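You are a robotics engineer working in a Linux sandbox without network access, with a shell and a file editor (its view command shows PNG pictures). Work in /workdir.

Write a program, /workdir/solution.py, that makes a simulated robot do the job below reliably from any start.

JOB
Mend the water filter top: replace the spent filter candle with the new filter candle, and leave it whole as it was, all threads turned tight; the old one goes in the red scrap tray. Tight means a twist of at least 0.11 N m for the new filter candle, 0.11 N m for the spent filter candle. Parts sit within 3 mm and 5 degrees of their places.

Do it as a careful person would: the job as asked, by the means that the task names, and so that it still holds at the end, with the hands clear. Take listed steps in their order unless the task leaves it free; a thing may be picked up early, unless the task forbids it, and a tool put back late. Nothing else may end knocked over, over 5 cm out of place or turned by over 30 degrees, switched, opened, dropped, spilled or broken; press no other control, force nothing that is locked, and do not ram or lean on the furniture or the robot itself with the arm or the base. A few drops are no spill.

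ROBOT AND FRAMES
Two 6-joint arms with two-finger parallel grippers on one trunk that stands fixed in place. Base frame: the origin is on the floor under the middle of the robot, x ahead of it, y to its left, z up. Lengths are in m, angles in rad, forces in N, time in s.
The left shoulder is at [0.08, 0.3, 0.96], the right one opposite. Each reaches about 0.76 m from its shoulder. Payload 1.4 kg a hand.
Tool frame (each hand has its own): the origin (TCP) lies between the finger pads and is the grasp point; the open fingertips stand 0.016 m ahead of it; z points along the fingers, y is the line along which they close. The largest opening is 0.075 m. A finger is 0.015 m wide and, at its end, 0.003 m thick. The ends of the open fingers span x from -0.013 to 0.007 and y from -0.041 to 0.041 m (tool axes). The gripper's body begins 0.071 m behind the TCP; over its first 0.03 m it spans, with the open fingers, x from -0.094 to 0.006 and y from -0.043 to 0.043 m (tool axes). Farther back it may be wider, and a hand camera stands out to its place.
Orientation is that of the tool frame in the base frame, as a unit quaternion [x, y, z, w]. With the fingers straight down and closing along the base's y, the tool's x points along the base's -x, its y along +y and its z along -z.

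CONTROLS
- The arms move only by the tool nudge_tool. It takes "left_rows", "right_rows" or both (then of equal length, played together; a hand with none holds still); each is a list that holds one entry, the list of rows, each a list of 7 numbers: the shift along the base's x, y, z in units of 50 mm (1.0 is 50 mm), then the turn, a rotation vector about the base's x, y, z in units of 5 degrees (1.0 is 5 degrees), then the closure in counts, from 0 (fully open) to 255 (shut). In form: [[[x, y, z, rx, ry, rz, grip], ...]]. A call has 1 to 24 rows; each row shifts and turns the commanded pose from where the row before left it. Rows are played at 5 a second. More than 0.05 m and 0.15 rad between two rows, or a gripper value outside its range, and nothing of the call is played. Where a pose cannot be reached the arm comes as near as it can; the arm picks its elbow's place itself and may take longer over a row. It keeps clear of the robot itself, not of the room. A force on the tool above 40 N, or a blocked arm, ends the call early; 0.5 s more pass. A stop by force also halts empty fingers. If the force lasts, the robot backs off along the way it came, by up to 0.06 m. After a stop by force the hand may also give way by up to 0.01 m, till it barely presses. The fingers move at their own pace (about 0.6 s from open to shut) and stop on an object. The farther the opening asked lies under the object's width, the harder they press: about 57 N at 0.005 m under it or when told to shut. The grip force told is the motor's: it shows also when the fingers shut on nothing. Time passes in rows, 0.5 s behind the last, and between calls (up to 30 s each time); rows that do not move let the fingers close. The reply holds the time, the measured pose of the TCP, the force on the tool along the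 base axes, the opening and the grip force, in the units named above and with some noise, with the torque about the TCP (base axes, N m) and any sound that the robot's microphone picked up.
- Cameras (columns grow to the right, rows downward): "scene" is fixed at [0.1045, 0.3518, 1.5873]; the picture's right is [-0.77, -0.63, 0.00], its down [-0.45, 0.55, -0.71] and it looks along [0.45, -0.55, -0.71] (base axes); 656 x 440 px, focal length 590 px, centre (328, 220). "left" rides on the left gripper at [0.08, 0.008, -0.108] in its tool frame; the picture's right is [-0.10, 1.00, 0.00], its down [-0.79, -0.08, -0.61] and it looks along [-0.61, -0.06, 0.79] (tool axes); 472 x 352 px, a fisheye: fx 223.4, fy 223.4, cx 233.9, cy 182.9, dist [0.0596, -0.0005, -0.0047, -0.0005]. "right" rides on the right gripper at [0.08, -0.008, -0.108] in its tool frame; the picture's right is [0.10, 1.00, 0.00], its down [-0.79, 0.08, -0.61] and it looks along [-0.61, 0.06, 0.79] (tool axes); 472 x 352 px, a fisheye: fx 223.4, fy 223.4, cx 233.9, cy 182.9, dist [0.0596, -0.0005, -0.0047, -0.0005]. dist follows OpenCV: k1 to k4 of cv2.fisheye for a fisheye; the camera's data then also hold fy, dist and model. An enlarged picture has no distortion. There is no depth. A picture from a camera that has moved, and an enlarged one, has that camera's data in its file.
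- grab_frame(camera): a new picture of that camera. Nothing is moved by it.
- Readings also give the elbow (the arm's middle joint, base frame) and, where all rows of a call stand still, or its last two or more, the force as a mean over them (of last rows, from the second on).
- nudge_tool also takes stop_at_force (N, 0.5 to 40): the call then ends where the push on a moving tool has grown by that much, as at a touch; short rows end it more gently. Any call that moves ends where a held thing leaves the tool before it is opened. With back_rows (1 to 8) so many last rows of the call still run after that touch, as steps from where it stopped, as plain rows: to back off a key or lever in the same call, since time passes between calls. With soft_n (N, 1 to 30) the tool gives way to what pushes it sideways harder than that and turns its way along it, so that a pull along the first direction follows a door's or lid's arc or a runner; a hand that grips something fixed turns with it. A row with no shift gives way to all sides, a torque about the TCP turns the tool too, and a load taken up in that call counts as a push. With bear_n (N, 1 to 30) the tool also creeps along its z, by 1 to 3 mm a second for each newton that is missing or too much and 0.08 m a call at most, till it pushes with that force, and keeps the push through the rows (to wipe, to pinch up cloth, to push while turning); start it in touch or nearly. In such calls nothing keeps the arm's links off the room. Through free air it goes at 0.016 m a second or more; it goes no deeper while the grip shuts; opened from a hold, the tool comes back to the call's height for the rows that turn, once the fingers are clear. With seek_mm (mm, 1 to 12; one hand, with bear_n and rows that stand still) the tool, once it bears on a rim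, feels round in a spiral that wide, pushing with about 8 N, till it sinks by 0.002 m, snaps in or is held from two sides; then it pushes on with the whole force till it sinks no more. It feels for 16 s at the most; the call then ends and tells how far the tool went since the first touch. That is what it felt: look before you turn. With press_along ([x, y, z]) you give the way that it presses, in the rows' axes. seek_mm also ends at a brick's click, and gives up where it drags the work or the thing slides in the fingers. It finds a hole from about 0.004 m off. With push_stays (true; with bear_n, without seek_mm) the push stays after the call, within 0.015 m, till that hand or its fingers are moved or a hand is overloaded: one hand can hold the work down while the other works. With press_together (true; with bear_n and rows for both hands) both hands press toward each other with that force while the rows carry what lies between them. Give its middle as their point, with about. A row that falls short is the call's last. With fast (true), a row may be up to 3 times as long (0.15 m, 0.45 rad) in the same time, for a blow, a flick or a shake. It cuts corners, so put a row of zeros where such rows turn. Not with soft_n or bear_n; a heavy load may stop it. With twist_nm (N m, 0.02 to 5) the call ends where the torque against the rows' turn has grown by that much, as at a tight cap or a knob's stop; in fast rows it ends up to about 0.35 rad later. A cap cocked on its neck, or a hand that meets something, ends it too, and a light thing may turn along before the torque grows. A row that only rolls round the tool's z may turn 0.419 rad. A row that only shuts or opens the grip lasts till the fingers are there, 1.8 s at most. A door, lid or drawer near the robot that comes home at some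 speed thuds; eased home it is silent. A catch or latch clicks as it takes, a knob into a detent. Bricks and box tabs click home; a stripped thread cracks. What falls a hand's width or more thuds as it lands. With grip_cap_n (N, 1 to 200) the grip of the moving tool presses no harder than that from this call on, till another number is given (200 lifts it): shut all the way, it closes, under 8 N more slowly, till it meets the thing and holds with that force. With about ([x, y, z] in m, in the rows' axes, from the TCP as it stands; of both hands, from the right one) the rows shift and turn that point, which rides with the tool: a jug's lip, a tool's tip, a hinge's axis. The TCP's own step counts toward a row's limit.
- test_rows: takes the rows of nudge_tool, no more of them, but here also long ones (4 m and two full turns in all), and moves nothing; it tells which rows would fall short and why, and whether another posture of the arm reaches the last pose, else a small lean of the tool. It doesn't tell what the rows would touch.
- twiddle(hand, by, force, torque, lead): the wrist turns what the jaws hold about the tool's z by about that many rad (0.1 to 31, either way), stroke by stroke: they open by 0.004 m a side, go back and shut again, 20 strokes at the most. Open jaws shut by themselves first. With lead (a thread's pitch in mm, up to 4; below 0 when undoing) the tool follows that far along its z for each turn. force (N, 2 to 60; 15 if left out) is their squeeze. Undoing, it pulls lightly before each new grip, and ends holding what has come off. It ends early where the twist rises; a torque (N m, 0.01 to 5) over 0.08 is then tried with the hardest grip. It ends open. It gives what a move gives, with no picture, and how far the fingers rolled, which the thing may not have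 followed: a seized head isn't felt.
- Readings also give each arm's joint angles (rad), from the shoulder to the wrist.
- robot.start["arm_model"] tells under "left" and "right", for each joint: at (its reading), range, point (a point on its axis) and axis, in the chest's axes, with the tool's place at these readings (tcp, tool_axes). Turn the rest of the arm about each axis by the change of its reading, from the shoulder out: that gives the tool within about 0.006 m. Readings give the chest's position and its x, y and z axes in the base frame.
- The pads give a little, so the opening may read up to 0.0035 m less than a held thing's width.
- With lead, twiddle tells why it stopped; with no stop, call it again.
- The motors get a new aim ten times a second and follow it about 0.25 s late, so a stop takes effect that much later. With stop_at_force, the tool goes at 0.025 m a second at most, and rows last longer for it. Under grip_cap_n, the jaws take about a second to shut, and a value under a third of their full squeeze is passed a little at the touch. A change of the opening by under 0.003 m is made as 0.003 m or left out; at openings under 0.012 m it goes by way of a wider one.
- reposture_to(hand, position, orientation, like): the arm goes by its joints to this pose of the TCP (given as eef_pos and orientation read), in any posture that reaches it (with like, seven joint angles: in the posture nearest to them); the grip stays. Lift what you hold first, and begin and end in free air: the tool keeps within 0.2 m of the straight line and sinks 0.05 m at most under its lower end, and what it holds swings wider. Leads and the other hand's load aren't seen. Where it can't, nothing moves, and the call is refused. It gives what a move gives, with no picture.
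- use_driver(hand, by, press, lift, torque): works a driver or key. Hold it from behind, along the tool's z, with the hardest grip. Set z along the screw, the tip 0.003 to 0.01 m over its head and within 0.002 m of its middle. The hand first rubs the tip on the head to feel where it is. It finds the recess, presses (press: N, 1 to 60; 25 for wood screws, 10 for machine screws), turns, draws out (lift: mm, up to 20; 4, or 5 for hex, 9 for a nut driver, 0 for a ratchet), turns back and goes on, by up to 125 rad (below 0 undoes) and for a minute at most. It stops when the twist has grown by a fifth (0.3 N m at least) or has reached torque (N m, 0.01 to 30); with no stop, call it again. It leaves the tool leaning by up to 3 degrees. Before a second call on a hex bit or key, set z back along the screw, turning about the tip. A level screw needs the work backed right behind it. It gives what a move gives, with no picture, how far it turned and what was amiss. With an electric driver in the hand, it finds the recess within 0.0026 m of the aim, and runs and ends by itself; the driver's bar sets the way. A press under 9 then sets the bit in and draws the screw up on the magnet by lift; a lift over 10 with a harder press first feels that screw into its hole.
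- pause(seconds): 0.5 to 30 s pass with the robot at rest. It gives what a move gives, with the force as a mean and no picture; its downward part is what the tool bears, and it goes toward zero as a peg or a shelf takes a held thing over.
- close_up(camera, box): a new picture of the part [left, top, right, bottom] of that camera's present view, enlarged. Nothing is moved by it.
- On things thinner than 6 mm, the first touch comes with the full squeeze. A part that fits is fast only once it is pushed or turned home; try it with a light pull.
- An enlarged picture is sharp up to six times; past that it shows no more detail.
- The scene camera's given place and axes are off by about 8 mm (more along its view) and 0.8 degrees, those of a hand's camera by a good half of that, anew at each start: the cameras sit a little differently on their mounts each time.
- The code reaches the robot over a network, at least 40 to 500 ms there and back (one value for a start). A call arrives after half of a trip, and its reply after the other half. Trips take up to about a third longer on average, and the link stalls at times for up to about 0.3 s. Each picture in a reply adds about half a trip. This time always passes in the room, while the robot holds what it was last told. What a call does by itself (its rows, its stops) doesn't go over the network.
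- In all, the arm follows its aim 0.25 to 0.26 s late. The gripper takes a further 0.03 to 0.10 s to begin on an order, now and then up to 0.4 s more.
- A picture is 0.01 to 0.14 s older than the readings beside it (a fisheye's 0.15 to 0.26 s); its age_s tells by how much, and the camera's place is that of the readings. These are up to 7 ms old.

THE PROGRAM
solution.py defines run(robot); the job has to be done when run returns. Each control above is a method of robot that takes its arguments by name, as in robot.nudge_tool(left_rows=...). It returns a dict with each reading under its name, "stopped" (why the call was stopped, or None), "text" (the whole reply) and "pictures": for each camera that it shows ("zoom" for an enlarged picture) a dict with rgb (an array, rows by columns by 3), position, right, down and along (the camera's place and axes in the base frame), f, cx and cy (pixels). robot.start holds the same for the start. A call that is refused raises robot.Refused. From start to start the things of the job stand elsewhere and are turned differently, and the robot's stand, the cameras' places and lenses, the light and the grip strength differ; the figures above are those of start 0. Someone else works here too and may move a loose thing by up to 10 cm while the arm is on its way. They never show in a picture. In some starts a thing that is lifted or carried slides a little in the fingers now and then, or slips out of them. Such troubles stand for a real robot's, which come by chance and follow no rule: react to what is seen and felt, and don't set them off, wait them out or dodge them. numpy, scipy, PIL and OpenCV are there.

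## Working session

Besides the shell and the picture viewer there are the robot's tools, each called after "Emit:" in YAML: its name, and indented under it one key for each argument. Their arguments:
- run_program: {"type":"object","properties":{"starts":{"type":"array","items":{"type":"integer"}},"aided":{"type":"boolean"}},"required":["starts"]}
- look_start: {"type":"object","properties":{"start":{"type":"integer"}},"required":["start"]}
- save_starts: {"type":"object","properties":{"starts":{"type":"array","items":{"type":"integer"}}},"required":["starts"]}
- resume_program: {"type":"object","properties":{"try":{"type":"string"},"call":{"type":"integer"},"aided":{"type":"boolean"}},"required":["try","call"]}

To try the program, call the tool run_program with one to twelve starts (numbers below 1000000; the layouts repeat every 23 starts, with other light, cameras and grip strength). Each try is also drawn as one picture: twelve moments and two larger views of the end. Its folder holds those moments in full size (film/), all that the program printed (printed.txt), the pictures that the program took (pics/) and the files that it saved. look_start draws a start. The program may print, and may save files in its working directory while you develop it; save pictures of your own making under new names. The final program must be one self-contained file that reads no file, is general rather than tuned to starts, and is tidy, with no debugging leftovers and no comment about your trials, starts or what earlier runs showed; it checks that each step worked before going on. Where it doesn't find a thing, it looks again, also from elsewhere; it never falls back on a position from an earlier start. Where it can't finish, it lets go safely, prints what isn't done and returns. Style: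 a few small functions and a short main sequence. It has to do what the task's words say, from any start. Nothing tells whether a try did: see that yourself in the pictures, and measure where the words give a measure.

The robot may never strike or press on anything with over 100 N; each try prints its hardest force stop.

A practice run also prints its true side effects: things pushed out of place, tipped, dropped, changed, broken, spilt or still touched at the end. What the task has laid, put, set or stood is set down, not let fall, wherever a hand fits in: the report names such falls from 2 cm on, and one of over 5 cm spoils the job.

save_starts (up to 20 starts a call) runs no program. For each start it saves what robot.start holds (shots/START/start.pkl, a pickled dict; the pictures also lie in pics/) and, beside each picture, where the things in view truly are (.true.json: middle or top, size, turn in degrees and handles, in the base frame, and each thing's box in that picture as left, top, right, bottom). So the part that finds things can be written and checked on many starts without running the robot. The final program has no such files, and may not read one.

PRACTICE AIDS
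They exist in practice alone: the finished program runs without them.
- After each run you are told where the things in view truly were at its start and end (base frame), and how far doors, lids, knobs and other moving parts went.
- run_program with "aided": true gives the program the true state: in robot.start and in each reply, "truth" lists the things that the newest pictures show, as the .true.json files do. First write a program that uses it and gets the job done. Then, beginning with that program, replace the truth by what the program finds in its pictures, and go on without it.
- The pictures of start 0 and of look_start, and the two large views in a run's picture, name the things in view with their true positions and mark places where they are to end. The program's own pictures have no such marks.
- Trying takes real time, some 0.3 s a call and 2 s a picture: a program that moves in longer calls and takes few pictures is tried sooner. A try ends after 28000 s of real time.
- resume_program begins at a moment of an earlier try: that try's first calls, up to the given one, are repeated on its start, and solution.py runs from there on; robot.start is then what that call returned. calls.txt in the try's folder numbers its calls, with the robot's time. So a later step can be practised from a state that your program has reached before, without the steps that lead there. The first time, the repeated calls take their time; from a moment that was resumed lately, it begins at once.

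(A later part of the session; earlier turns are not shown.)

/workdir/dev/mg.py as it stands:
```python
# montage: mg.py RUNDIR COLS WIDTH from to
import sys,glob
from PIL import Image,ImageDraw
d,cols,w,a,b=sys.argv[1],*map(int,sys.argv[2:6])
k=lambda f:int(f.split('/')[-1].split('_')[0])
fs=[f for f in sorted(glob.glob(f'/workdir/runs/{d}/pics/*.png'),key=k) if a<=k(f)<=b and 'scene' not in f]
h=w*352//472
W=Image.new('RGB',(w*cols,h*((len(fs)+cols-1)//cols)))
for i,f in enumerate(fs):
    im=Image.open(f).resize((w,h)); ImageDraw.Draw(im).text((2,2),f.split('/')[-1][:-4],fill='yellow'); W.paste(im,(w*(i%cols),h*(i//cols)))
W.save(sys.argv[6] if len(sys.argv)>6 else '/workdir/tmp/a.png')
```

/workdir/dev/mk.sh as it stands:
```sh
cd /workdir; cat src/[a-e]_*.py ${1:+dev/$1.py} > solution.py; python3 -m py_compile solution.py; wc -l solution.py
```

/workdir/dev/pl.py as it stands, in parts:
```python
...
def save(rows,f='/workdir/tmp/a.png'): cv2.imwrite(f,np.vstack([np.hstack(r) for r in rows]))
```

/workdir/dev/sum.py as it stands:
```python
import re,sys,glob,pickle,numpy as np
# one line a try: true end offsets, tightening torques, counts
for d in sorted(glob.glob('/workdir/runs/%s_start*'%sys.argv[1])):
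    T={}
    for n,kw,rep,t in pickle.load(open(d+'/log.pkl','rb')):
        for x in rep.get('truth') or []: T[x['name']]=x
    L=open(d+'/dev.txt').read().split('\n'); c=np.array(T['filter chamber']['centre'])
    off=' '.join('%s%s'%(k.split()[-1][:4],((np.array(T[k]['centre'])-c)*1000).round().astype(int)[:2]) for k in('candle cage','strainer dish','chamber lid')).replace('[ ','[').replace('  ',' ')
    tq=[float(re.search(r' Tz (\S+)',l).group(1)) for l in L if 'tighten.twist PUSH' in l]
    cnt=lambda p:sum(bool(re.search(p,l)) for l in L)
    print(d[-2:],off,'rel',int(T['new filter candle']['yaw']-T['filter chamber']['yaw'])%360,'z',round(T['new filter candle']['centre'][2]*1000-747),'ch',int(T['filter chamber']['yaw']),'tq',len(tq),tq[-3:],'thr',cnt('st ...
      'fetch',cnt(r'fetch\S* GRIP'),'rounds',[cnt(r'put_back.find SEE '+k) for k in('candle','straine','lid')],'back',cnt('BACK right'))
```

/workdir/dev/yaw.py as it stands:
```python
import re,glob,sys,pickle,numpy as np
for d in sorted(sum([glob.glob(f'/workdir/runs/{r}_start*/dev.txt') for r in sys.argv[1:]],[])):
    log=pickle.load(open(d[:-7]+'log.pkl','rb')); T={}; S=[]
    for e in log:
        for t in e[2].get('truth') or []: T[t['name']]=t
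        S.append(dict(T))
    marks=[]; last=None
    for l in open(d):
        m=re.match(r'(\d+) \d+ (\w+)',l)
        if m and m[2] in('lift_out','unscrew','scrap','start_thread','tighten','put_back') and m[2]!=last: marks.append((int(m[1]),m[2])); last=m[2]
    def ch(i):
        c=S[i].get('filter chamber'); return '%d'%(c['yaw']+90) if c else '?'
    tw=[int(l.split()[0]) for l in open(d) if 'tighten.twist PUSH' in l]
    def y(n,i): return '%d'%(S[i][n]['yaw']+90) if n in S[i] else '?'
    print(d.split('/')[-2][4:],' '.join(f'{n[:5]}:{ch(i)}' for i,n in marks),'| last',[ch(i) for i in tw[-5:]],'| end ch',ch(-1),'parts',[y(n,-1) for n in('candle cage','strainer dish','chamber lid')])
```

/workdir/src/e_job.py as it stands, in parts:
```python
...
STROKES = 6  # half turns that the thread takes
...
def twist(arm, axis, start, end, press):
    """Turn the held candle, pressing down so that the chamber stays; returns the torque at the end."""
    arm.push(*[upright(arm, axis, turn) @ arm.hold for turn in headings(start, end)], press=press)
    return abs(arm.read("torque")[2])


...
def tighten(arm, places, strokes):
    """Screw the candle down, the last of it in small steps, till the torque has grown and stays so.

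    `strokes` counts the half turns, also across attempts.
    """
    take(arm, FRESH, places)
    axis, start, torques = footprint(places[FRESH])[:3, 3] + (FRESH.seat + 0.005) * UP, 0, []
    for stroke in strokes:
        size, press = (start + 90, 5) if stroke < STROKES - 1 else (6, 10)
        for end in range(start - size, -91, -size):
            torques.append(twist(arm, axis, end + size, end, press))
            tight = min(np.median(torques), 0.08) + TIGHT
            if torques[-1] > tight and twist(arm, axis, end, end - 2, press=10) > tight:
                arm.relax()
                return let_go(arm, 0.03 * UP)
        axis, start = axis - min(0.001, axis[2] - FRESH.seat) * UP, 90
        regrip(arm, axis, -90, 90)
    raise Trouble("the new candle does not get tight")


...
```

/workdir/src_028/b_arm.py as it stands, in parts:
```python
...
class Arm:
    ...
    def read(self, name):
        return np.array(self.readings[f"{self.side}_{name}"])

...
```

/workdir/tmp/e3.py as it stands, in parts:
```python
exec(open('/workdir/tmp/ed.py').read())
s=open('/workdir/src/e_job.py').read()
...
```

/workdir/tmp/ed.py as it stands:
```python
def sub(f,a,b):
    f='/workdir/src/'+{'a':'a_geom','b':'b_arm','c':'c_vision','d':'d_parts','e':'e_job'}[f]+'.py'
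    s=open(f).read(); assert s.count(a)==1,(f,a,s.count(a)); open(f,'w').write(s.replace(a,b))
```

View /workdir/tmp/a.png

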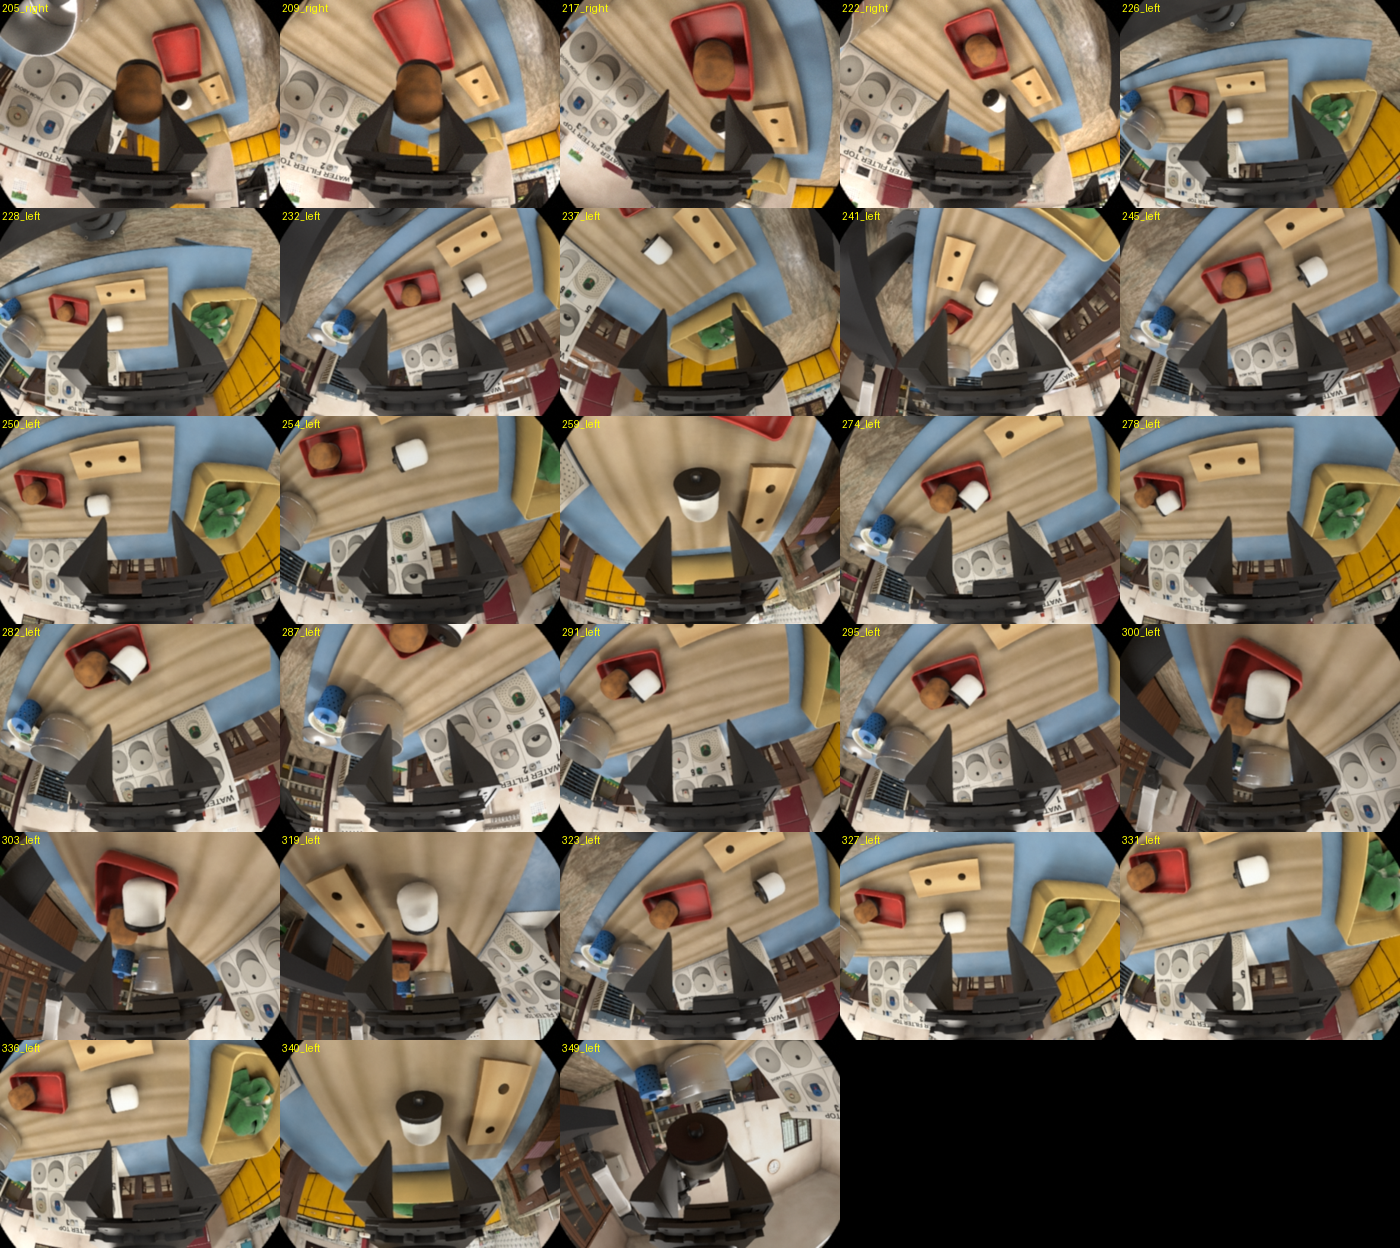

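```bash
cd /workdir && python3 dev/mg.py 029_start235 6 230 201 255 tmp/b1.png; python3 dev/mg.py 029_start236 6 230 435 593 tmp/b2.png; python3 - <<'E'
from PIL import Image
a,b=Image.open('/workdir/tmp/b1.png'),Image.open('/workdir/tmp/b2.png')
W=Image.new('RGB',(a.width,a.height+b.height+10)); W.paste(a,(0,0)); W.paste(b,(0,a.height+10)); W.save('/workdir/tmp/a.png')
E
```

```text
(no output)
```

View /workdir/tmp/a.png

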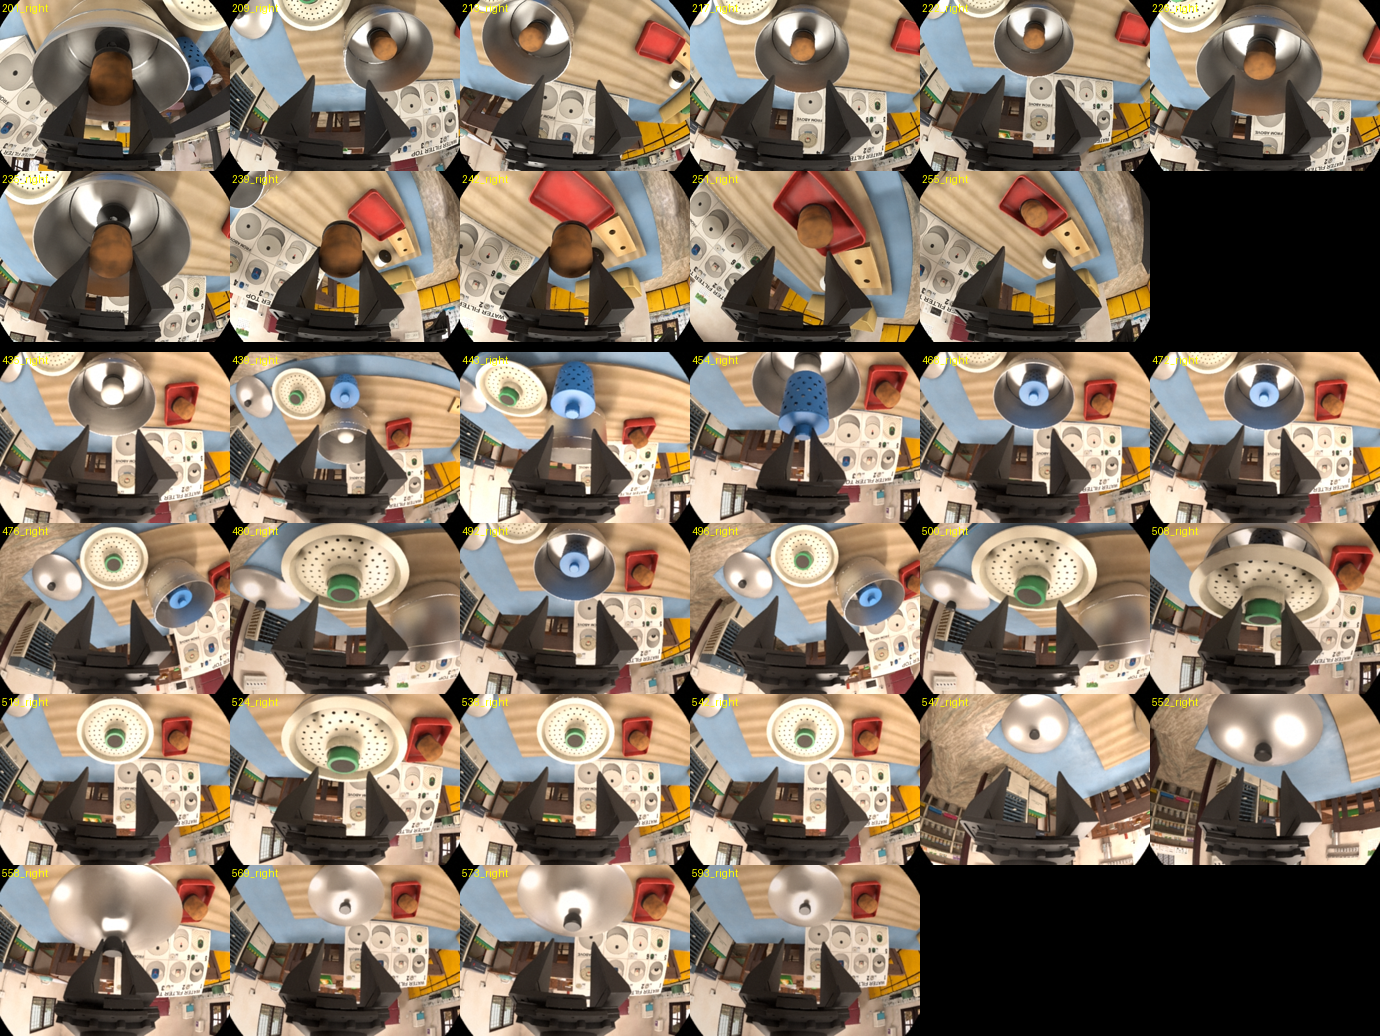

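```bash
cd /workdir && cp -r src src_029 && python3 - <<'E'
exec(open('/workdir/tmp/ed.py').read())
sub('e', "if stroke < STROKES - 1 else (6, 10)", "if stroke < STROKES - 1 else (3, 10)")
sub('e', "twist(arm, axis, end, end - 2, press=10)", "twist(arm, axis, end, end - 1, press=10)")
E
bash dev/mk.sh rec2
```

```text
1335 solution.py
```

Emit:
run_program:
  starts: [199,200,201,202,203,204,205,206,208,209,212,219]
  aided: true

```text
start 199: the program ran to its end; ended at 794 s after 509 calls; force stops 0; side effects: none; picture: runs/030_start199/film.png
truly, at the start (base frame, m): chamber lid middle [0.497, -0.21, 0.889], turned -90.0 degrees; new filter candle middle [0.464, 0.258, 0.774], turned -17.0 degrees; red scrap tray top [0.4, 0.022, 0.751], turned 27.0 degrees; scrap tray middle [0.4, 0.022, 0.762], turned -63.0 degrees; filter chamber middle [0.497, -0.21, 0.808], turned -90.0 degrees; filter work board middle [0.497, -0.01, 0.748], turned -90.0 degrees
truly, at the end (base frame, m): candle cage middle [0.496, -0.211, 0.804], turned -92.0 degrees; strainer dish middle [0.494, -0.211, 0.862], turned -93.0 degrees; carbon cartridge middle [0.495, -0.212, 0.871], turned -93.0 degrees; chamber lid middle [0.496, -0.21, 0.889], turned -89.0 degrees; new filter candle middle [0.494, -0.211, 0.795], turned 121.0 degrees; spent filter candle middle [0.4, 0.022, 0.785], turned -56.0 degrees; red scrap tray top [0.4, 0.022, 0.751], turned 27.0 degrees; filter chamber middle [0.494, -0.211, 0.808], turned -90.0 degrees; scrap tray middle [0.4, 0.022, 0.762], turned -63.0 degrees; filter work board middle [0.497, -0.01, 0.748], turned -90.0 degrees
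calls 510 pictures 61 time 793.6 real 1656

start 200: the program ran to its end; ended at 781 s after 544 calls; force stops 0; side effects: none; picture: runs/030_start200/film.png
truly, at the start (base frame, m): chamber lid middle [0.497, -0.31, 0.889], turned -90.0 degrees; new filter candle middle [0.5, 0.116, 0.774], turned -66.0 degrees; red scrap tray top [0.474, -0.088, 0.751], turned 4.0 degrees; filter chamber middle [0.497, -0.31, 0.808], turned -90.0 degrees; scrap tray middle [0.474, -0.088, 0.762], turned -86.0 degrees; filter work board middle [0.497, -0.11, 0.748], turned -90.0 degrees; washing basket middle [0.57, 0.505, 0.78], turned 0.0 degrees; green school t-shirt middle [0.573, 0.511, 0.769], its own corners (two of the hem, then the upper outer ends) [[0.586, 0.478, 0.745], [0.59, 0.504, 0.74], [0.658, 0.569, 0.74], [0.471, 0.484, 0.74]], the middle of its top edge [0.555, 0.555, 0.741], 22% lying open
truly, at the end (base frame, m): candle cage middle [0.494, -0.308, 0.804], turned -88.0 degrees; strainer dish middle [0.493, -0.308, 0.862], turned -89.0 degrees; carbon cartridge middle [0.493, -0.307, 0.871], turned -89.0 degrees; chamber lid middle [0.494, -0.308, 0.889], turned -90.0 degrees; new filter candle middle [0.494, -0.308, 0.795], turned 106.0 degrees; spent filter candle middle [0.474, -0.085, 0.785], turned -56.0 degrees; red scrap tray top [0.474, -0.088, 0.751], turned 4.0 degrees; filter chamber middle [0.494, -0.308, 0.808], turned -94.0 degrees; scrap tray middle [0.474, -0.088, 0.762], turned -86.0 degrees; filter work board middle [0.497, -0.11, 0.748], turned -90.0 degrees; washing basket middle [0.57, 0.505, 0.78], turned 0.0 degrees; green school t-shirt middle [0.573, 0.511, 0.769], its own corners (two of the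 hem, then the upper outer ends) [[0.586, 0.478, 0.745], [0.59, 0.504, 0.74], [0.658, 0.569, 0.74], [0.471, 0.484, 0.74]], the middle of its top edge [0.555, 0.555, 0.741], 22% lying open
calls 545 pictures 64 time 781.4 real 1548

start 201: the program ran to its end; ended at 786 s after 544 calls; force stops 0; side effects: none; picture: runs/030_start201/film.png
truly, at the start (base frame, m): chamber lid middle [0.497, -0.21, 0.889], turned -90.0 degrees; new filter candle middle [0.389, 0.413, 0.774], turned 103.0 degrees; red scrap tray top [0.523, 0.047, 0.751], turned 71.0 degrees; scrap tray middle [0.523, 0.047, 0.762], turned -19.0 degrees
truly, at the end (base frame, m): candle cage middle [0.494, -0.205, 0.804], turned -90.0 degrees; strainer dish middle [0.493, -0.205, 0.862], turned -90.0 degrees; carbon cartridge middle [0.493, -0.206, 0.871], turned -90.0 degrees; chamber lid middle [0.494, -0.207, 0.889], turned -90.0 degrees; new filter candle middle [0.494, -0.206, 0.795], turned 169.0 degrees; spent filter candle middle [0.531, 0.054, 0.785], turned -65.0 degrees; red scrap tray top [0.524, 0.047, 0.751], turned 71.0 degrees; filter chamber middle [0.494, -0.206, 0.808], turned -95.0 degrees; scrap tray middle [0.524, 0.047, 0.762], turned -19.0 degrees
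calls 545 pictures 66 time 786.2 real 1651

start 202: the program ran to its end; ended at 848 s after 548 calls; force stops 0; side effects: none; picture: runs/030_start202/film.png
truly, at the start (base frame, m): chamber lid middle [0.497, -0.26, 0.889], turned -90.0 degrees; new filter candle middle [0.509, 0.207, 0.774], turned 22.0 degrees; red scrap tray top [0.439, 0.026, 0.751], turned 156.0 degrees; filter chamber middle [0.497, -0.26, 0.808], turned -90.0 degrees; filter work board middle [0.497, -0.06, 0.748], turned -90.0 degrees; scrap tray middle [0.439, 0.026, 0.762], turned 66.0 degrees
truly, at the end (base frame, m): candle cage middle [0.496, -0.262, 0.804], turned -94.0 degrees; strainer dish middle [0.494, -0.263, 0.862], turned -91.0 degrees; carbon cartridge middle [0.493, -0.262, 0.871], turned -90.0 degrees; chamber lid middle [0.496, -0.263, 0.889], turned -91.0 degrees; new filter candle middle [0.495, -0.262, 0.795], turned 116.0 degrees; spent filter candle middle [0.441, 0.025, 0.785], turned -58.0 degrees; red scrap tray top [0.439, 0.026, 0.751], turned 156.0 degrees; filter chamber middle [0.495, -0.262, 0.808], turned -90.0 degrees; scrap tray middle [0.439, 0.026, 0.762], turned 66.0 degrees; filter work board middle [0.497, -0.06, 0.748], turned -90.0 degrees
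calls 549 pictures 64 time 847.7 real 1640

start 203: the program ran to its end; ended at 814 s after 504 calls; force stops 0; side effects: none; picture: runs/030_start203/film.png
truly, at the start (base frame, m): chamber lid middle [0.497, -0.26, 0.889], turned -90.0 degrees; new filter candle middle [0.519, 0.301, 0.774], turned 35.0 degrees; red scrap tray top [0.368, -0.008, 0.751], turned -62.0 degrees; filter chamber middle [0.497, -0.26, 0.808], turned -90.0 degrees; scrap tray middle [0.368, -0.008, 0.762], turned -152.0 degrees; filter work board middle [0.497, -0.06, 0.748], turned -90.0 degrees; washing basket middle [0.57, 0.555, 0.78], turned 0.0 degrees
truly, at the end (base frame, m): candle cage middle [0.501, -0.263, 0.804], turned -93.0 degrees; strainer dish middle [0.501, -0.263, 0.862], turned -91.0 degrees; carbon cartridge middle [0.501, -0.264, 0.871], turned -91.0 degrees; chamber lid middle [0.502, -0.263, 0.889], turned -94.0 degrees; new filter candle middle [0.501, -0.264, 0.795], turned -70.0 degrees; spent filter candle middle [0.372, -0.004, 0.785], turned -58.0 degrees; red scrap tray top [0.369, -0.008, 0.751], turned -62.0 degrees; filter chamber middle [0.501, -0.264, 0.808], turned -88.0 degrees; scrap tray middle [0.369, -0.008, 0.762], turned -152.0 degrees; filter work board middle [0.497, -0.06, 0.748], turned -90.0 degrees
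calls 505 pictures 59 time 813.9 real 1606

start 204: the program ran to its end; ended at 1035 s after 559 calls; force stops 0; side effects: none; picture: runs/030_start204/film.png
truly, at the start (base frame, m): chamber lid middle [0.547, -0.26, 0.889], turned -90.0 degrees; new filter candle middle [0.472, 0.099, 0.774], turned 168.0 degrees; red scrap tray top [0.411, -0.071, 0.751], turned 47.0 degrees; scrap tray middle [0.411, -0.071, 0.762], turned -43.0 degrees; filter chamber middle [0.547, -0.26, 0.808], turned -90.0 degrees; filter work board middle [0.547, -0.06, 0.748], turned -90.0 degrees
truly, at the end (base frame, m): candle cage middle [0.537, -0.257, 0.804], turned -90.0 degrees; strainer dish middle [0.536, -0.257, 0.862], turned -91.0 degrees; chamber lid middle [0.537, -0.258, 0.889], turned -94.0 degrees; new filter candle middle [0.537, -0.258, 0.795], turned 114.0 degrees; spent filter candle middle [0.412, -0.07, 0.785], turned -68.0 degrees; red scrap tray top [0.411, -0.071, 0.751], turned 47.0 degrees; filter chamber middle [0.537, -0.258, 0.808], turned -90.0 degrees; scrap tray middle [0.411, -0.071, 0.762], turned -43.0 degrees; filter work board middle [0.547, -0.06, 0.748], turned -90.0 degrees
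stopped in row 6 (right hand): the held thing left the tool; the commanded pose is now the measured one
calls 560 pictures 68 time 1034.3 real 1870

start 205: the program ran to its end; ended at 753 s after 507 calls; force stops 0; side effects: none; picture: runs/030_start205/film.png
truly, at the start (base frame, m): chamber lid middle [0.397, -0.21, 0.889], turned -90.0 degrees; new filter candle middle [0.423, 0.307, 0.774], turned 0.0 degrees; red scrap tray top [0.349, 0.134, 0.751], turned -167.0 degrees; filter chamber middle [0.397, -0.21, 0.808], turned -90.0 degrees; scrap tray middle [0.349, 0.134, 0.762], turned 103.0 degrees; filter work board middle [0.397, -0.01, 0.748], turned -90.0 degrees; washing basket middle [0.47, 0.605, 0.78], turned 0.0 degrees; green school t-shirt middle [0.473, 0.611, 0.769], its own corners (two of the hem, then the upper outer ends) [[0.486, 0.578, 0.745], [0.49, 0.604, 0.74], [0.558, 0.669, 0.74], [0.371, 0.584, 0.74]], the middle of its top edge [0.455, 0.655, 0.741], 22% lying open
truly, at the end (base frame, m): candle cage middle [0.394, -0.211, 0.804], turned -88.0 degrees; chamber lid middle [0.392, -0.211, 0.889], turned -87.0 degrees; new filter candle middle [0.392, -0.211, 0.795], turned -89.0 degrees; spent filter candle middle [0.351, 0.137, 0.785], turned -52.0 degrees; red scrap tray top [0.349, 0.134, 0.751], turned -167.0 degrees; filter chamber middle [0.392, -0.211, 0.808], turned -91.0 degrees; scrap tray middle [0.349, 0.134, 0.762], turned 103.0 degrees; filter work board middle [0.397, -0.01, 0.748], turned -90.0 degrees; washing basket middle [0.47, 0.605, 0.78], turned 0.0 degrees; green school t-shirt middle [0.473, 0.611, 0.769], its own corners (two of the hem, then the upper outer ends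) [[0.486, 0.578, 0.745], [0.49, 0.604, 0.74], [0.558, 0.669, 0.74], [0.371, 0.584, 0.74]], the middle of its top edge [0.455, 0.655, 0.741], 22% lying open
calls 508 pictures 61 time 753.3 real 1501

start 206: the program ran to its end; ended at 810 s after 483 calls; force stops 0; side effects: none; picture: runs/030_start206/film.png
truly, at the start (base frame, m): chamber lid middle [0.497, -0.21, 0.889], turned -90.0 degrees; new filter candle middle [0.461, 0.24, 0.774], turned -37.0 degrees; red scrap tray top [0.503, 0.009, 0.751], turned 99.0 degrees; filter chamber middle [0.497, -0.21, 0.808], turned -90.0 degrees; filter work board middle [0.497, -0.01, 0.748], turned -90.0 degrees; scrap tray middle [0.503, 0.009, 0.762], turned 9.0 degrees
truly, at the end (base frame, m): candle cage middle [0.495, -0.209, 0.804], turned -89.0 degrees; strainer dish middle [0.496, -0.209, 0.862], turned -92.0 degrees; carbon cartridge middle [0.496, -0.208, 0.871], turned -91.0 degrees; chamber lid middle [0.494, -0.209, 0.889], turned -90.0 degrees; new filter candle middle [0.495, -0.21, 0.795], turned 79.0 degrees; spent filter candle middle [0.511, 0.013, 0.785], turned -66.0 degrees; red scrap tray top [0.505, 0.01, 0.751], turned 99.0 degrees; filter chamber middle [0.495, -0.21, 0.808], turned -93.0 degrees; scrap tray middle [0.505, 0.01, 0.762], turned 9.0 degrees; filter work board middle [0.497, -0.01, 0.748], turned -90.0 degrees
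calls 484 pictures 59 time 810.2 real 1665

start 208: the program ran to its end; ended at 910 s after 560 calls; force stops 0; side effects: none; picture: runs/030_start208/film.png
truly, at the start (base frame, m): chamber lid middle [0.497, -0.21, 0.889], turned -90.0 degrees; new filter candle middle [0.478, 0.26, 0.774], turned 141.0 degrees; red scrap tray top [0.516, 0.066, 0.751], turned 14.0 degrees; filter chamber middle [0.497, -0.21, 0.808], turned -90.0 degrees; scrap tray middle [0.516, 0.066, 0.762], turned -76.0 degrees; filter work board middle [0.497, -0.01, 0.748], turned -90.0 degrees
truly, at the end (base frame, m): candle cage middle [0.498, -0.209, 0.804], turned -91.0 degrees; strainer dish middle [0.496, -0.209, 0.862], turned -90.0 degrees; carbon cartridge middle [0.496, -0.209, 0.871], turned -90.0 degrees; chamber lid middle [0.498, -0.21, 0.889], turned -89.0 degrees; new filter candle middle [0.497, -0.21, 0.795], turned 127.0 degrees; spent filter candle middle [0.519, 0.068, 0.785], turned -65.0 degrees; red scrap tray top [0.517, 0.066, 0.751], turned 14.0 degrees; filter chamber middle [0.497, -0.21, 0.808], turned -92.0 degrees; scrap tray middle [0.517, 0.066, 0.762], turned -76.0 degrees; filter work board middle [0.497, -0.01, 0.748], turned -90.0 degrees
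calls 561 pictures 68 time 910.2 real 1702

start 209: the program ran to its end; ended at 920 s after 598 calls; force stops 0; side effects: none; picture: runs/030_start209/film.png
truly, at the start (base frame, m): chamber lid middle [0.497, -0.21, 0.889], turned -90.0 degrees; new filter candle middle [0.46, 0.299, 0.774], turned 96.0 degrees; red scrap tray top [0.426, 0.114, 0.751], turned 137.0 degrees; scrap tray middle [0.426, 0.114, 0.762], turned 47.0 degrees; filter work board middle [0.497, -0.01, 0.748], turned -90.0 degrees; filter chamber middle [0.497, -0.21, 0.808], turned -90.0 degrees
truly, at the end (base frame, m): candle cage middle [0.498, -0.211, 0.804], turned -91.0 degrees; strainer dish middle [0.496, -0.211, 0.862], turned -91.0 degrees; carbon cartridge middle [0.496, -0.211, 0.871], turned -91.0 degrees; chamber lid middle [0.498, -0.212, 0.889], turned -94.0 degrees; new filter candle middle [0.497, -0.211, 0.795], turned 121.0 degrees; spent filter candle middle [0.43, 0.117, 0.785], turned -53.0 degrees; red scrap tray top [0.428, 0.115, 0.751], turned 137.0 degrees; filter chamber middle [0.497, -0.211, 0.808], turned -90.0 degrees; scrap tray middle [0.428, 0.115, 0.762], turned 47.0 degrees
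the lid is not where it was
calls 599 pictures 73 time 919.9 real 1859

start 212: the program ran to its end; ended at 849 s after 534 calls; force stops 0; side effects: none; picture: runs/030_start212/film.png
truly, at the start (base frame, m): chamber lid middle [0.497, -0.31, 0.889], turned -90.0 degrees; new filter candle middle [0.484, 0.198, 0.774], turned -46.0 degrees; red scrap tray top [0.41, 0.018, 0.751], turned 10.0 degrees; filter chamber middle [0.497, -0.31, 0.808], turned -90.0 degrees; scrap tray middle [0.41, 0.018, 0.762], turned -80.0 degrees; filter work board middle [0.497, -0.11, 0.748], turned -90.0 degrees; washing basket middle [0.57, 0.505, 0.78], turned 0.0 degrees; green school t-shirt middle [0.573, 0.511, 0.769], its own corners (two of the hem, then the upper outer ends) [[0.586, 0.478, 0.745], [0.59, 0.504, 0.74], [0.658, 0.569, 0.74], [0.471, 0.484, 0.74]], the middle of its top edge [0.555, 0.555, 0.741], 22% lying open
truly, at the end (base frame, m): candle cage middle [0.501, -0.308, 0.804], turned -92.0 degrees; strainer dish middle [0.499, -0.308, 0.862], turned -91.0 degrees; carbon cartridge middle [0.499, -0.307, 0.871], turned -91.0 degrees; chamber lid middle [0.5, -0.308, 0.889], turned -89.0 degrees; new filter candle middle [0.501, -0.309, 0.795], turned 116.0 degrees; spent filter candle middle [0.407, 0.019, 0.785], turned -56.0 degrees; red scrap tray top [0.41, 0.018, 0.751], turned 9.0 degrees; filter chamber middle [0.501, -0.309, 0.808], turned -91.0 degrees; filter work board middle [0.497, -0.11, 0.748], turned -90.0 degrees; scrap tray middle [0.41, 0.018, 0.762], turned -81.0 degrees; washing basket middle [0.57, 0.505, 0.78], turned 0.0 degrees; green school t-shirt middle [0.573, 0.511, 0.769], its own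 corners (two of the hem, then the upper outer ends) [[0.586, 0.478, 0.745], [0.59, 0.504, 0.74], [0.658, 0.569, 0.74], [0.471, 0.484, 0.74]], the middle of its top edge [0.555, 0.555, 0.741], 22% lying open
calls 535 pictures 65 time 848.6 real 1647

start 219: the program ran to its end; ended at 862 s after 591 calls; force stops 0; side effects: none; picture: runs/030_start219/film.png
truly, at the start (base frame, m): chamber lid middle [0.547, -0.36, 0.889], turned -90.0 degrees; new filter candle middle [0.505, 0.043, 0.774], turned -77.0 degrees; red scrap tray top [0.546, -0.078, 0.751], turned 120.0 degrees; filter chamber middle [0.547, -0.36, 0.808], turned -90.0 degrees; filter work board middle [0.547, -0.16, 0.748], turned -90.0 degrees; washing basket middle [0.62, 0.455, 0.78], turned 0.0 degrees; green school t-shirt middle [0.623, 0.461, 0.769], its own corners (two of the hem, then the upper outer ends) [[0.636, 0.428, 0.745], [0.64, 0.454, 0.74], [0.708, 0.519, 0.74], [0.521, 0.434, 0.74]], the middle of its top edge [0.605, 0.505, 0.741], 22% lying open
truly, at the end (base frame, m): candle cage middle [0.54, -0.355, 0.804], turned -92.0 degrees; strainer dish middle [0.539, -0.355, 0.862], turned -91.0 degrees; chamber lid middle [0.538, -0.356, 0.889], turned -85.0 degrees; new filter candle middle [0.541, -0.354, 0.795], turned 59.0 degrees; spent filter candle middle [0.549, -0.077, 0.785], turned -53.0 degrees; red scrap tray top [0.547, -0.078, 0.751], turned 120.0 degrees; filter chamber middle [0.541, -0.354, 0.808], turned -93.0 degrees; filter work board middle [0.547, -0.16, 0.748], turned -90.0 degrees; scrap tray middle [0.547, -0.078, 0.762], turned 30.0 degrees; washing basket middle [0.62, 0.455, 0.78], turned 0.0 degrees; green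 school t-shirt middle [0.623, 0.461, 0.769], its own corners (two of the hem, then the upper outer ends) [[0.636, 0.428, 0.745], [0.64, 0.454, 0.74], [0.708, 0.519, 0.74], [0.521, 0.434, 0.74]], the middle of its top edge [0.605, 0.505, 0.741], 22% lying open
calls 592 pictures 66 time 861.6 real 1683
```

```bash
cd /workdir && python3 dev/yaw.py 030; python3 dev/tq2.py 030; python3 dev/sum.py 030; grep "put_back\|lift_out" runs/030_start219/dev.txt | grep "SEE\|INS" | cut -c1-220
```

```text
start199 lift_:0 unscr:0 scrap:0 start:0 tight:1 put_b:0 | last ['1', '1', '1', '1', '0'] | end ch 0 parts ['-2', '-3', '1']
start200 lift_:0 unscr:0 scrap:0 start:0 tight:0 put_b:-4 | last ['-3', '-3', '-3', '-4', '-4'] | end ch -4 parts ['2', '1', '0']
start201 lift_:0 unscr:0 scrap:-1 start:-1 tight:-1 put_b:-5 | last ['-2', '-2', '-3', '-4', '-5'] | end ch -5 parts ['0', '0', '0']
start202 lift_:0 unscr:0 scrap:0 start:0 tight:1 put_b:0 | last ['1', '1', '1', '0', '0'] | end ch 0 parts ['-4', '-1', '-1']
start203 lift_:0 unscr:0 scrap:4 start:4 tight:4 put_b:2 | last ['4', '4', '4', '3', '2'] | end ch 2 parts ['-3', '-1', '-4']
start204 lift_:0 unscr:0 scrap:0 start:0 tight:1 put_b:0 | last ['1', '1', '1', '1', '0'] | end ch 0 parts ['0', '-1', '-4']
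start205 lift_:0 unscr:0 scrap:1 start:1 tight:1 put_b:-1 | last ['0', '0', '0', '-1', '-1'] | end ch -1 parts ['2', '1', '3']
start206 lift_:0 unscr:0 scrap:0 start:0 tight:1 put_b:-3 | last ['1', '0', '-1', '-2', '-3'] | end ch -3 parts ['1', '-2', '0']
start208 lift_:0 unscr:0 scrap:1 start:1 tight:0 put_b:-2 | last ['0', '0', '0', '-2', '-2'] | end ch -2 parts ['-1', '0', '1']
start209 lift_:0 unscr:0 scrap:1 start:1 tight:2 put_b:0 | last ['2', '2', '2', '1', '1'] | end ch 0 parts ['-1', '-1', '-4']
start212 lift_:0 unscr:0 scrap:1 start:1 tight:1 put_b:-1 | last ['0', '0', '0', '0', '-1'] | end ch -1 parts ['-2', '-1', '1']
start219 lift_:0 unscr:0 scrap:0 start:0 tight:-1 put_b:-3 | last ['-2', '-2', '-2', '-2', '-3'] | end ch -3 parts ['-2', '-1', '5']
030_start199 -10:0.24(-89) -7:0.17(-89) -4:0.17(-89) -1:0.16(-89) 1:0.28(-89) 1:0.36(-90) end 1.0
030_start200 -8:0.13(-93) -5:0.18(-93) -3:0.23(-93) -1:0.17(-93) 1:0.32(-94) 1:0.43(-94) end 1.0
030_start201 -7:0.17(-92) -4:0.22(-92) -1:0.16(-92) 1:0.14(-93) 1:0.42(-94) 0:0.49(-95) end 0.0
030_start202 -8:0.13(-89) -5:0.17(-89) -2:0.23(-89) 0:0.19(-89) 0:0.38(-90) 1:0.44(-90) end 1.0
030_start203 -7:0.15(-86) -5:0.24(-86) -3:0.14(-86) 0:0.20(-86) 0:0.43(-87) 0:0.42(-88) end 0.0
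030_start204 -9:0.16(-89) -7:0.15(-89) -4:0.21(-89) -2:0.19(-89) 0:0.37(-89) 0:0.38(-90) end 0.0
030_start205 -9:0.18(-90) -6:0.19(-90) -3:0.23(-90) -1:0.16(-90) -1:0.38(-91) 0:0.44(-91) end 0.0
030_start206 -5:0.22(-89) -2:0.19(-89) -1:0.34(-90) -1:0.25(-91) -1:0.34(-92) -1:0.37(-93) end -1.0
030_start208 -9:0.14(-90) -6:0.16(-90) -3:0.19(-90) 0:0.24(-90) 0:0.39(-92) 0:0.32(-92) end 0.0
030_start209 -8:0.21(-88) -6:0.14(-88) -2:0.18(-88) 1:0.16(-88) 1:0.31(-89) 1:0.40(-89) end 0.0
030_start212 -11:0.14(-90) -8:0.13(-90) -6:0.21(-90) -2:0.19(-90) 0:0.28(-90) -1:0.38(-91) end -1.0
030_start219 44:0.13(-92) 46:0.18(-92) 49:0.20(-92) 52:0.18(-92) 55:0.30(-92) 54:0.37(-93) end 54.0
99 cage[2 0] dish[0 0] lid[2 1] rel 211 z 48 ch -90 tq 66 [0.16, 0.28, 0.36] thr 1 off 1 fetch 1 rounds [1, 1, 2] back 0
00 cage[0 0] dish[-1 0] lid[0 0] rel 200 z 48 ch -94 tq 68 [0.17, 0.32, 0.43] thr 1 off 1 fetch 1 rounds [1, 1, 4] back 0
01 cage[0 1] dish[-1 1] lid[0 -1] rel 264 z 48 ch -95 tq 67 [0.14, 0.42, 0.49] thr 1 off 1 fetch 2 rounds [1, 1, 2] back 0
02 cage[1 0] dish[-1 -1] lid[1 -1] rel 206 z 48 ch -90 tq 68 [0.19, 0.38, 0.44] thr 1 off 1 fetch 1 rounds [1, 1, 3] back 0
03 cage[0 1] dish[0 1] lid[1 1] rel 18 z 48 ch -88 tq 69 [0.2, 0.43, 0.42] thr 1 off 1 fetch 1 rounds [1, 1, 1] back 0
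04 cage[0 1] dish[-1 1] lid[0 0] rel 204 z 48 ch -90 tq 68 [0.19, 0.37, 0.38] thr 1 off 1 fetch 1 rounds [1, 3, 1] back 1
05 cage[2 0] dish[0 0] lid[0 0] rel 2 z 48 ch -91 tq 68 [0.16, 0.38, 0.44] thr 1 off 1 fetch 1 rounds [1, 1, 2] back 0
06 cage[0 1] dish[1 1] lid[-1 1] rel 172 z 48 ch -93 tq 68 [0.25, 0.34, 0.37] thr 1 off 1 fetch 1 rounds [1, 1, 1] back 0
08 cage[1 1] dish[-1 1] lid[1 0] rel 219 z 48 ch -92 tq 67 [0.24, 0.39, 0.32] thr 1 off 1 fetch 2 rounds [1, 1, 3] back 0
09 cage[1 0] dish[-1 0] lid[1 -1] rel 211 z 48 ch -90 tq 67 [0.16, 0.31, 0.4] thr 1 off 1 fetch 2 rounds [1, 1, 3] back 1
12 cage[0 1] dish[-2 1] lid[-1 1] rel 207 z 48 ch -91 tq 66 [0.19, 0.28, 0.38] thr 1 off 1 fetch 1 rounds [1, 1, 4] back 0
19 cage[-1 -1] dish[-2 -1] lid[-3 -2] rel 152 z 48 ch -93 tq 85 [0.18, 0.3, 0.37] thr 1 off 1 fetch 1 rounds [1, 3, 3] back 0
30 43 lift_out.take_out.find SEE lid 0.88 [   1.8 -198.9  141.3] tilt [-0.4 -0.4] T[   0. -200.  142.] y-90 t0 T[   0. -200.   61.] y-90 t0
34 48 lift_out.take_out.pick SEE lid 0.89 [   1.3 -199.9  143.2] tilt [-0.7 -0.5] T[   0. -200.  142.] y-90 t0 T[   0. -200.   61.] y-90 t0
45 65 lift_out.set_aside.hover.check_hold.clearest SEE lid 0.94 [-139.6 -549.    29.3] tilt [-1.4  1.5] T[-148. -539.   23.] y-130 t1 
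45 65 lift_out.set_aside.hover.check_hold.clearest SEE lid 0.94 [-139.6 -549.    29.3] tilt [-1.4  1.5] T[-148. -539.   23.] y-130 t1 
45 65 lift_out.set_aside.hover.check_hold.clearest SEE lid 0.94 [-139.6 -549.    29.3] tilt [-1.4  1.5] T[-148. -539.   23.] y-130 t1 
52 72 lift_out.set_aside.set_down SEE lid 1.00 [-139.1 -548.7   18.8] tilt [-0.7  0.5] T[-148. -539.   13.] y-129 t0 
56 79 lift_out.take_out.find SEE straine 0.86 [   2.8 -198.8  122.2] tilt [-0.7 -0.2] T[  -1. -200.  115.] y-90 t0 T[   0. -200.   61.] y-90 t0
61 85 lift_out.take_out.pick SEE straine 0.79 [   1.7 -201.5  121.7] tilt [-0.8 -0.5] T[  -1. -200.  115.] y-90 t0 T[   0. -200.   61.] y-90 t0
66 94 lift_out.set_aside.hover.check_hold.clearest SEE straine 0.71 [-121.2 -348.1   41.9] tilt [ 0.2 -1. ] T[-126. -341.   35.] y-114 t1 
66 94 lift_out.set_aside.hover.check_hold.clearest SEE straine 0.72 [-121.2 -348.1   41.9] tilt [ 0.2 -1. ] T[-126. -341.   35.] y-114 t1 
66 94 lift_out.set_aside.hover.check_hold.clearest SEE straine 0.73 [-121.2 -348.1   41.9] tilt [ 0.2 -1. ] T[-126. -341.   35.] y-114 t1 
73 102 lift_out.set_aside.set_down SEE straine 0.73 [-118.9 -351.1   17.8] tilt [-0.9 -0.2] T[-124. -344.   10.] y-114 t0 
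77 108 lift_out.take_out.find SEE candle  0.87 [   3.5 -199.9   59.3] tilt [-2.2 -0.3] T[   0. -200.   57.] y-90 t0 T[   0. -200.   61.] y-90 t0
81 112 lift_out.take_out.pick SEE candle  0.81 [   2.2 -201.6   56.7] tilt [-1.5 -0.7] T[   0. -200.   57.] y-90 t0 T[   0. -200.   61.] y-90 t0
87 123 lift_out.set_aside.hover.check_hold.clearest SEE candle  0.84 [-143.8 -200.3   67.6] tilt [0.7 0.1] T[-144. -195.   69.] y-93 t1 T[   0. -200.   61.] y-90 t0
87 123 lift_out.set_aside.hover.check_hold.clearest SEE candle  0.84 [-143.7 -200.3   67.6] tilt [0.7 0.2] T[-144. -195.   69.] y-93 t1 T[   0. -200.   61.] y-90 t0
87 123 lift_out.set_aside.hover.check_hold.clearest SEE candle  0.85 [-143.7 -200.3   67.6] tilt [0.7 0.1] T[-144. -195.   69.] y-93 t1 T[   0. -200.   61.] y-90 t0
94 131 lift_out.set_aside.set_down SEE candle  0.86 [-142.9 -196.9   45.6] tilt [-0.1 -0.7] T[-144. -194.   47.] y-94 t0 T[   0. -200.   61.] y-90 t0
430 651 put_back.follow_chamber.find SEE new can 0.75 [  -4.8 -194.9   49.9] tilt [-0.6  0. ] T[  -6. -195.   48.] y59 t0 T[  -6. -195.   61.] y-93 t0
434 655 put_back.take.find SEE candle  0.95 [-144.5 -197.5   44.4] tilt [-0.1 -0.3] T[-144. -194.   47.] y-94 t0 T[  -6. -195.   61.] y-93 t0
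439 661 put_back.take.pick SEE candle  0.87 [-143.3 -198.9   45.4] tilt [-0.3 -0.6] T[-144. -194.   47.] y-94 t0 T[  -6. -195.   61.] y-93 t0
447 674 put_back.hover.check_hold.clearest SEE candle  0.79 [  -4.7 -194.6  145.4] tilt [-0.6 -0.2] T[  -6. -196.  144.] y-92 t0 T[  -6. -195.   61.] y-93 t0
447 674 put_back.hover.check_hold.clearest SEE candle  0.78 [  -4.7 -194.6  145.3] tilt [-0.6 -0.2] T[  -6. -196.  144.] y-92 t0 T[  -6. -195.   61.] y-93 t0
447 674 put_back.hover.check_hold.clearest SEE candle  0.78 [  -4.6 -194.6  145.3] tilt [-0.6 -0.2] T[  -6. -196.  144.] y-92 t0 T[  -6. -195.   61.] y-93 t0
449 678 put_back.seat_part INS True [  -4.6 -196.    11. ] goal [  -5.3 -196.3    9.7] T[  -6. -196.   58.] y-92 t1 T[  -6. -195.   61.] y-93 t0 F [-0.9  0.5  0. ]
455 685 put_back.find SEE candle  0.89 [  -3.7 -195.7   58. ] tilt [-1.9 -0.2] T[  -6. -196.   57.] y-92 t0 T[  -6. -195.   61.] y-93 t0
459 689 put_back.follow_chamber.find SEE candle  0.90 [  -3.7 -195.6   58.6] tilt [-1.7 -0.4] T[  -6. -196.   57.] y-92 t0 T[  -6. -195.   61.] y-93 t0
463 694 put_back.take.find SEE straine 0.82 [-119.3 -348.4   15.6] tilt [-0.3  0. ] T[-125. -344.   10.] y-114 t0 
467 698 put_back.take.pick SEE straine 0.75 [-118.5 -349.4   16.4] tilt [-0.8 -0. ] T[-125. -344.   10.] y-114 t0 
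472 706 put_back.hover.check_hold.clearest SEE straine 0.67 [  -9.9 -196.9  157.8] tilt [ 0.2 -0.3] T[ -12. -196.  150.] y-90 t1 T[  -6. -195.   61.] y-93 t0
472 706 put_back.hover.check_hold.clearest SEE straine 0.66 [  -9.9 -196.9  157.8] tilt [ 0.2 -0.3] T[ -12. -196.  150.] y-90 t1 T[  -6. -195.   61.] y-93 t0
472 706 put_back.hover.check_hold.clearest SEE straine 0.26 [  -8.4 -195.9  143.5] tilt [ 6.2 -0.5] T[ -12. -196.  150.] y-90 t1 T[  -6. -195.   61.] y-93 t0
477 713 put_back.seat_part INS True [  -5.6 -198.9  109.3] goal [  -7.  -197.1  104.3] T[  -8. -196.  119.] y-90 t3 T[  -6. -195.   61.] y-93 t0 F [-1.4  1.2 -0.3]
483 721 put_back.find SEE straine 0.86 [  -4.3 -194.2  121.3] tilt [-0.6 -0.5] T[  -6. -195.  115.] y-90 t0 T[  -6. -195.   61.] y-93 t0
487 725 put_back.pick SEE straine 0.77 [  -3.9 -195.1  121.2] tilt [-0.7 -0.6] T[  -6. -195.  115.] y-90 t0 T[  -6. -195.   61.] y-93 t0
496 738 put_back.seat_part INS True [  -5.4 -197.1  107.5] goal [  -8.3 -197.3  104.3] T[  -7. -195.  118.] y-91 t1 T[  -6. -195.   61.] y-93 t0 F [ 3.3 -0.7 -2. ]
502 745 put_back.find SEE straine 0.85 [  -4.7 -194.4  121.5] tilt [-0.7 -0.4] T[  -7. -195.  115.] y-91 t0 T[  -6. -195.   61.] y-93 t0
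506 749 put_back.pick SEE straine 0.75 [  -5.3 -194.5  121.3] tilt [-0.7 -0.6] T[  -7. -195.  115.] y-91 t0 T[  -6. -195.   61.] y-93 t0
515 761 put_back.seat_part INS True [  -7.4 -196.9  104.8] goal [  -9.4 -197.4  104.3] T[  -8. -194.  116.] y-91 t0 T[  -6. -195.   61.] y-92 t0 F [-0.2 -0.3 -0.4]
521 768 put_back.find SEE straine 0.86 [  -5.7 -193.7  120.6] tilt [-0.5 -0.4] T[  -8. -194.  115.] y-91 t0 T[  -6. -195.   61.] y-92 t0
525 772 put_back.follow_chamber.find SEE straine 0.85 [  -5.7 -193.7  120.2] tilt [-0.4 -0.3] T[  -8. -194.  115.] y-91 t0 T[  -6. -195.   61.] y-92 t0
529 778 put_back.take.find SEE lid 0.95 [-135.7 -548.9   19.1] tilt [-0.1  0.7] T[-148. -539.   13.] y-129 t0 
534 785 put_back.take.pick SEE lid 0.99 [-138.7 -548.2   18.3] tilt [-0.9  0.5] T[-148. -539.   13.] y-129 t0 
540 796 put_back.hover.check_hold.clearest SEE lid 0.73 [  -6.1 -195.2  173.8] tilt [-1.9 -0. ] T[  -6. -193.  172.] y-84 t1 T[  -6. -195.   61.] y-92 t0
540 796 put_back.hover.check_hold.clearest SEE lid 0.74 [  -6.1 -195.2  173.8] tilt [-1.9 -0.1] T[  -6. -193.  172.] y-84 t1 T[  -6. -195.   61.] y-92 t0
540 796 put_back.hover.check_hold.clearest SEE lid 0.74 [  -6.1 -195.2  173.8] tilt [-1.9 -0.1] T[  -6. -193.  172.] y-84 t1 T[  -6. -195.   61.] y-92 t0
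544 801 put_back.seat_part INS True [  -5.7 -195.   119.4] goal [  -6.4 -195.2  118.3] T[  -6. -195.  144.] y-84 t1 T[  -6. -195.   61.] y-92 t0 F [-0.1 -0.3 -0.2]
550 808 put_back.find SEE lid 0.93 [  -4.3 -194.   142.5] tilt [-0.4 -0.4] T[  -7. -195.  142.] y-84 t0 T[  -6. -195.   61.] y-92 t0
556 815 put_back.pick SEE lid 0.94 [  -5.8 -195.2  142.1] tilt [-0.8 -0.7] T[  -7. -195.  142.] y-84 t0 T[  -6. -195.   61.] y-92 t0
564 826 put_back.seat_part INS True [  -7.6 -195.1  116.4] goal [  -7.8 -195.6  118.3] T[  -9. -192.  142.] y-84 t0 T[  -6. -194.   61.] y-93 t0 F [0.1 1.6 2.1]
570 833 put_back.find SEE lid 0.89 [  -5.9 -191.8  143.4] tilt [-0.6 -0.4] T[  -9. -192.  142.] y-84 t0 T[  -6. -194.   61.] y-93 t0
577 841 put_back.pick SEE lid 0.88 [  -8.  -194.2  143.1] tilt [-0.7 -0.6] T[  -9. -192.  142.] y-84 t0 T[  -6. -194.   61.] y-93 t0
583 850 put_back.seat_part INS True [  -8.  -197.   118.9] goal [  -8.  -197.5  118.3] T[  -9. -196.  142.] y-85 t0 T[  -6. -194.   61.] y-93 t0 F [ 0.4 -1.2  1.7]
589 858 put_back.find SEE lid 0.87 [  -6.8 -195.2  142.7] tilt [-0.4 -0.5] T[  -9. -196.  142.] y-85 t0 T[  -6. -194.   61.] y-93 t0
```

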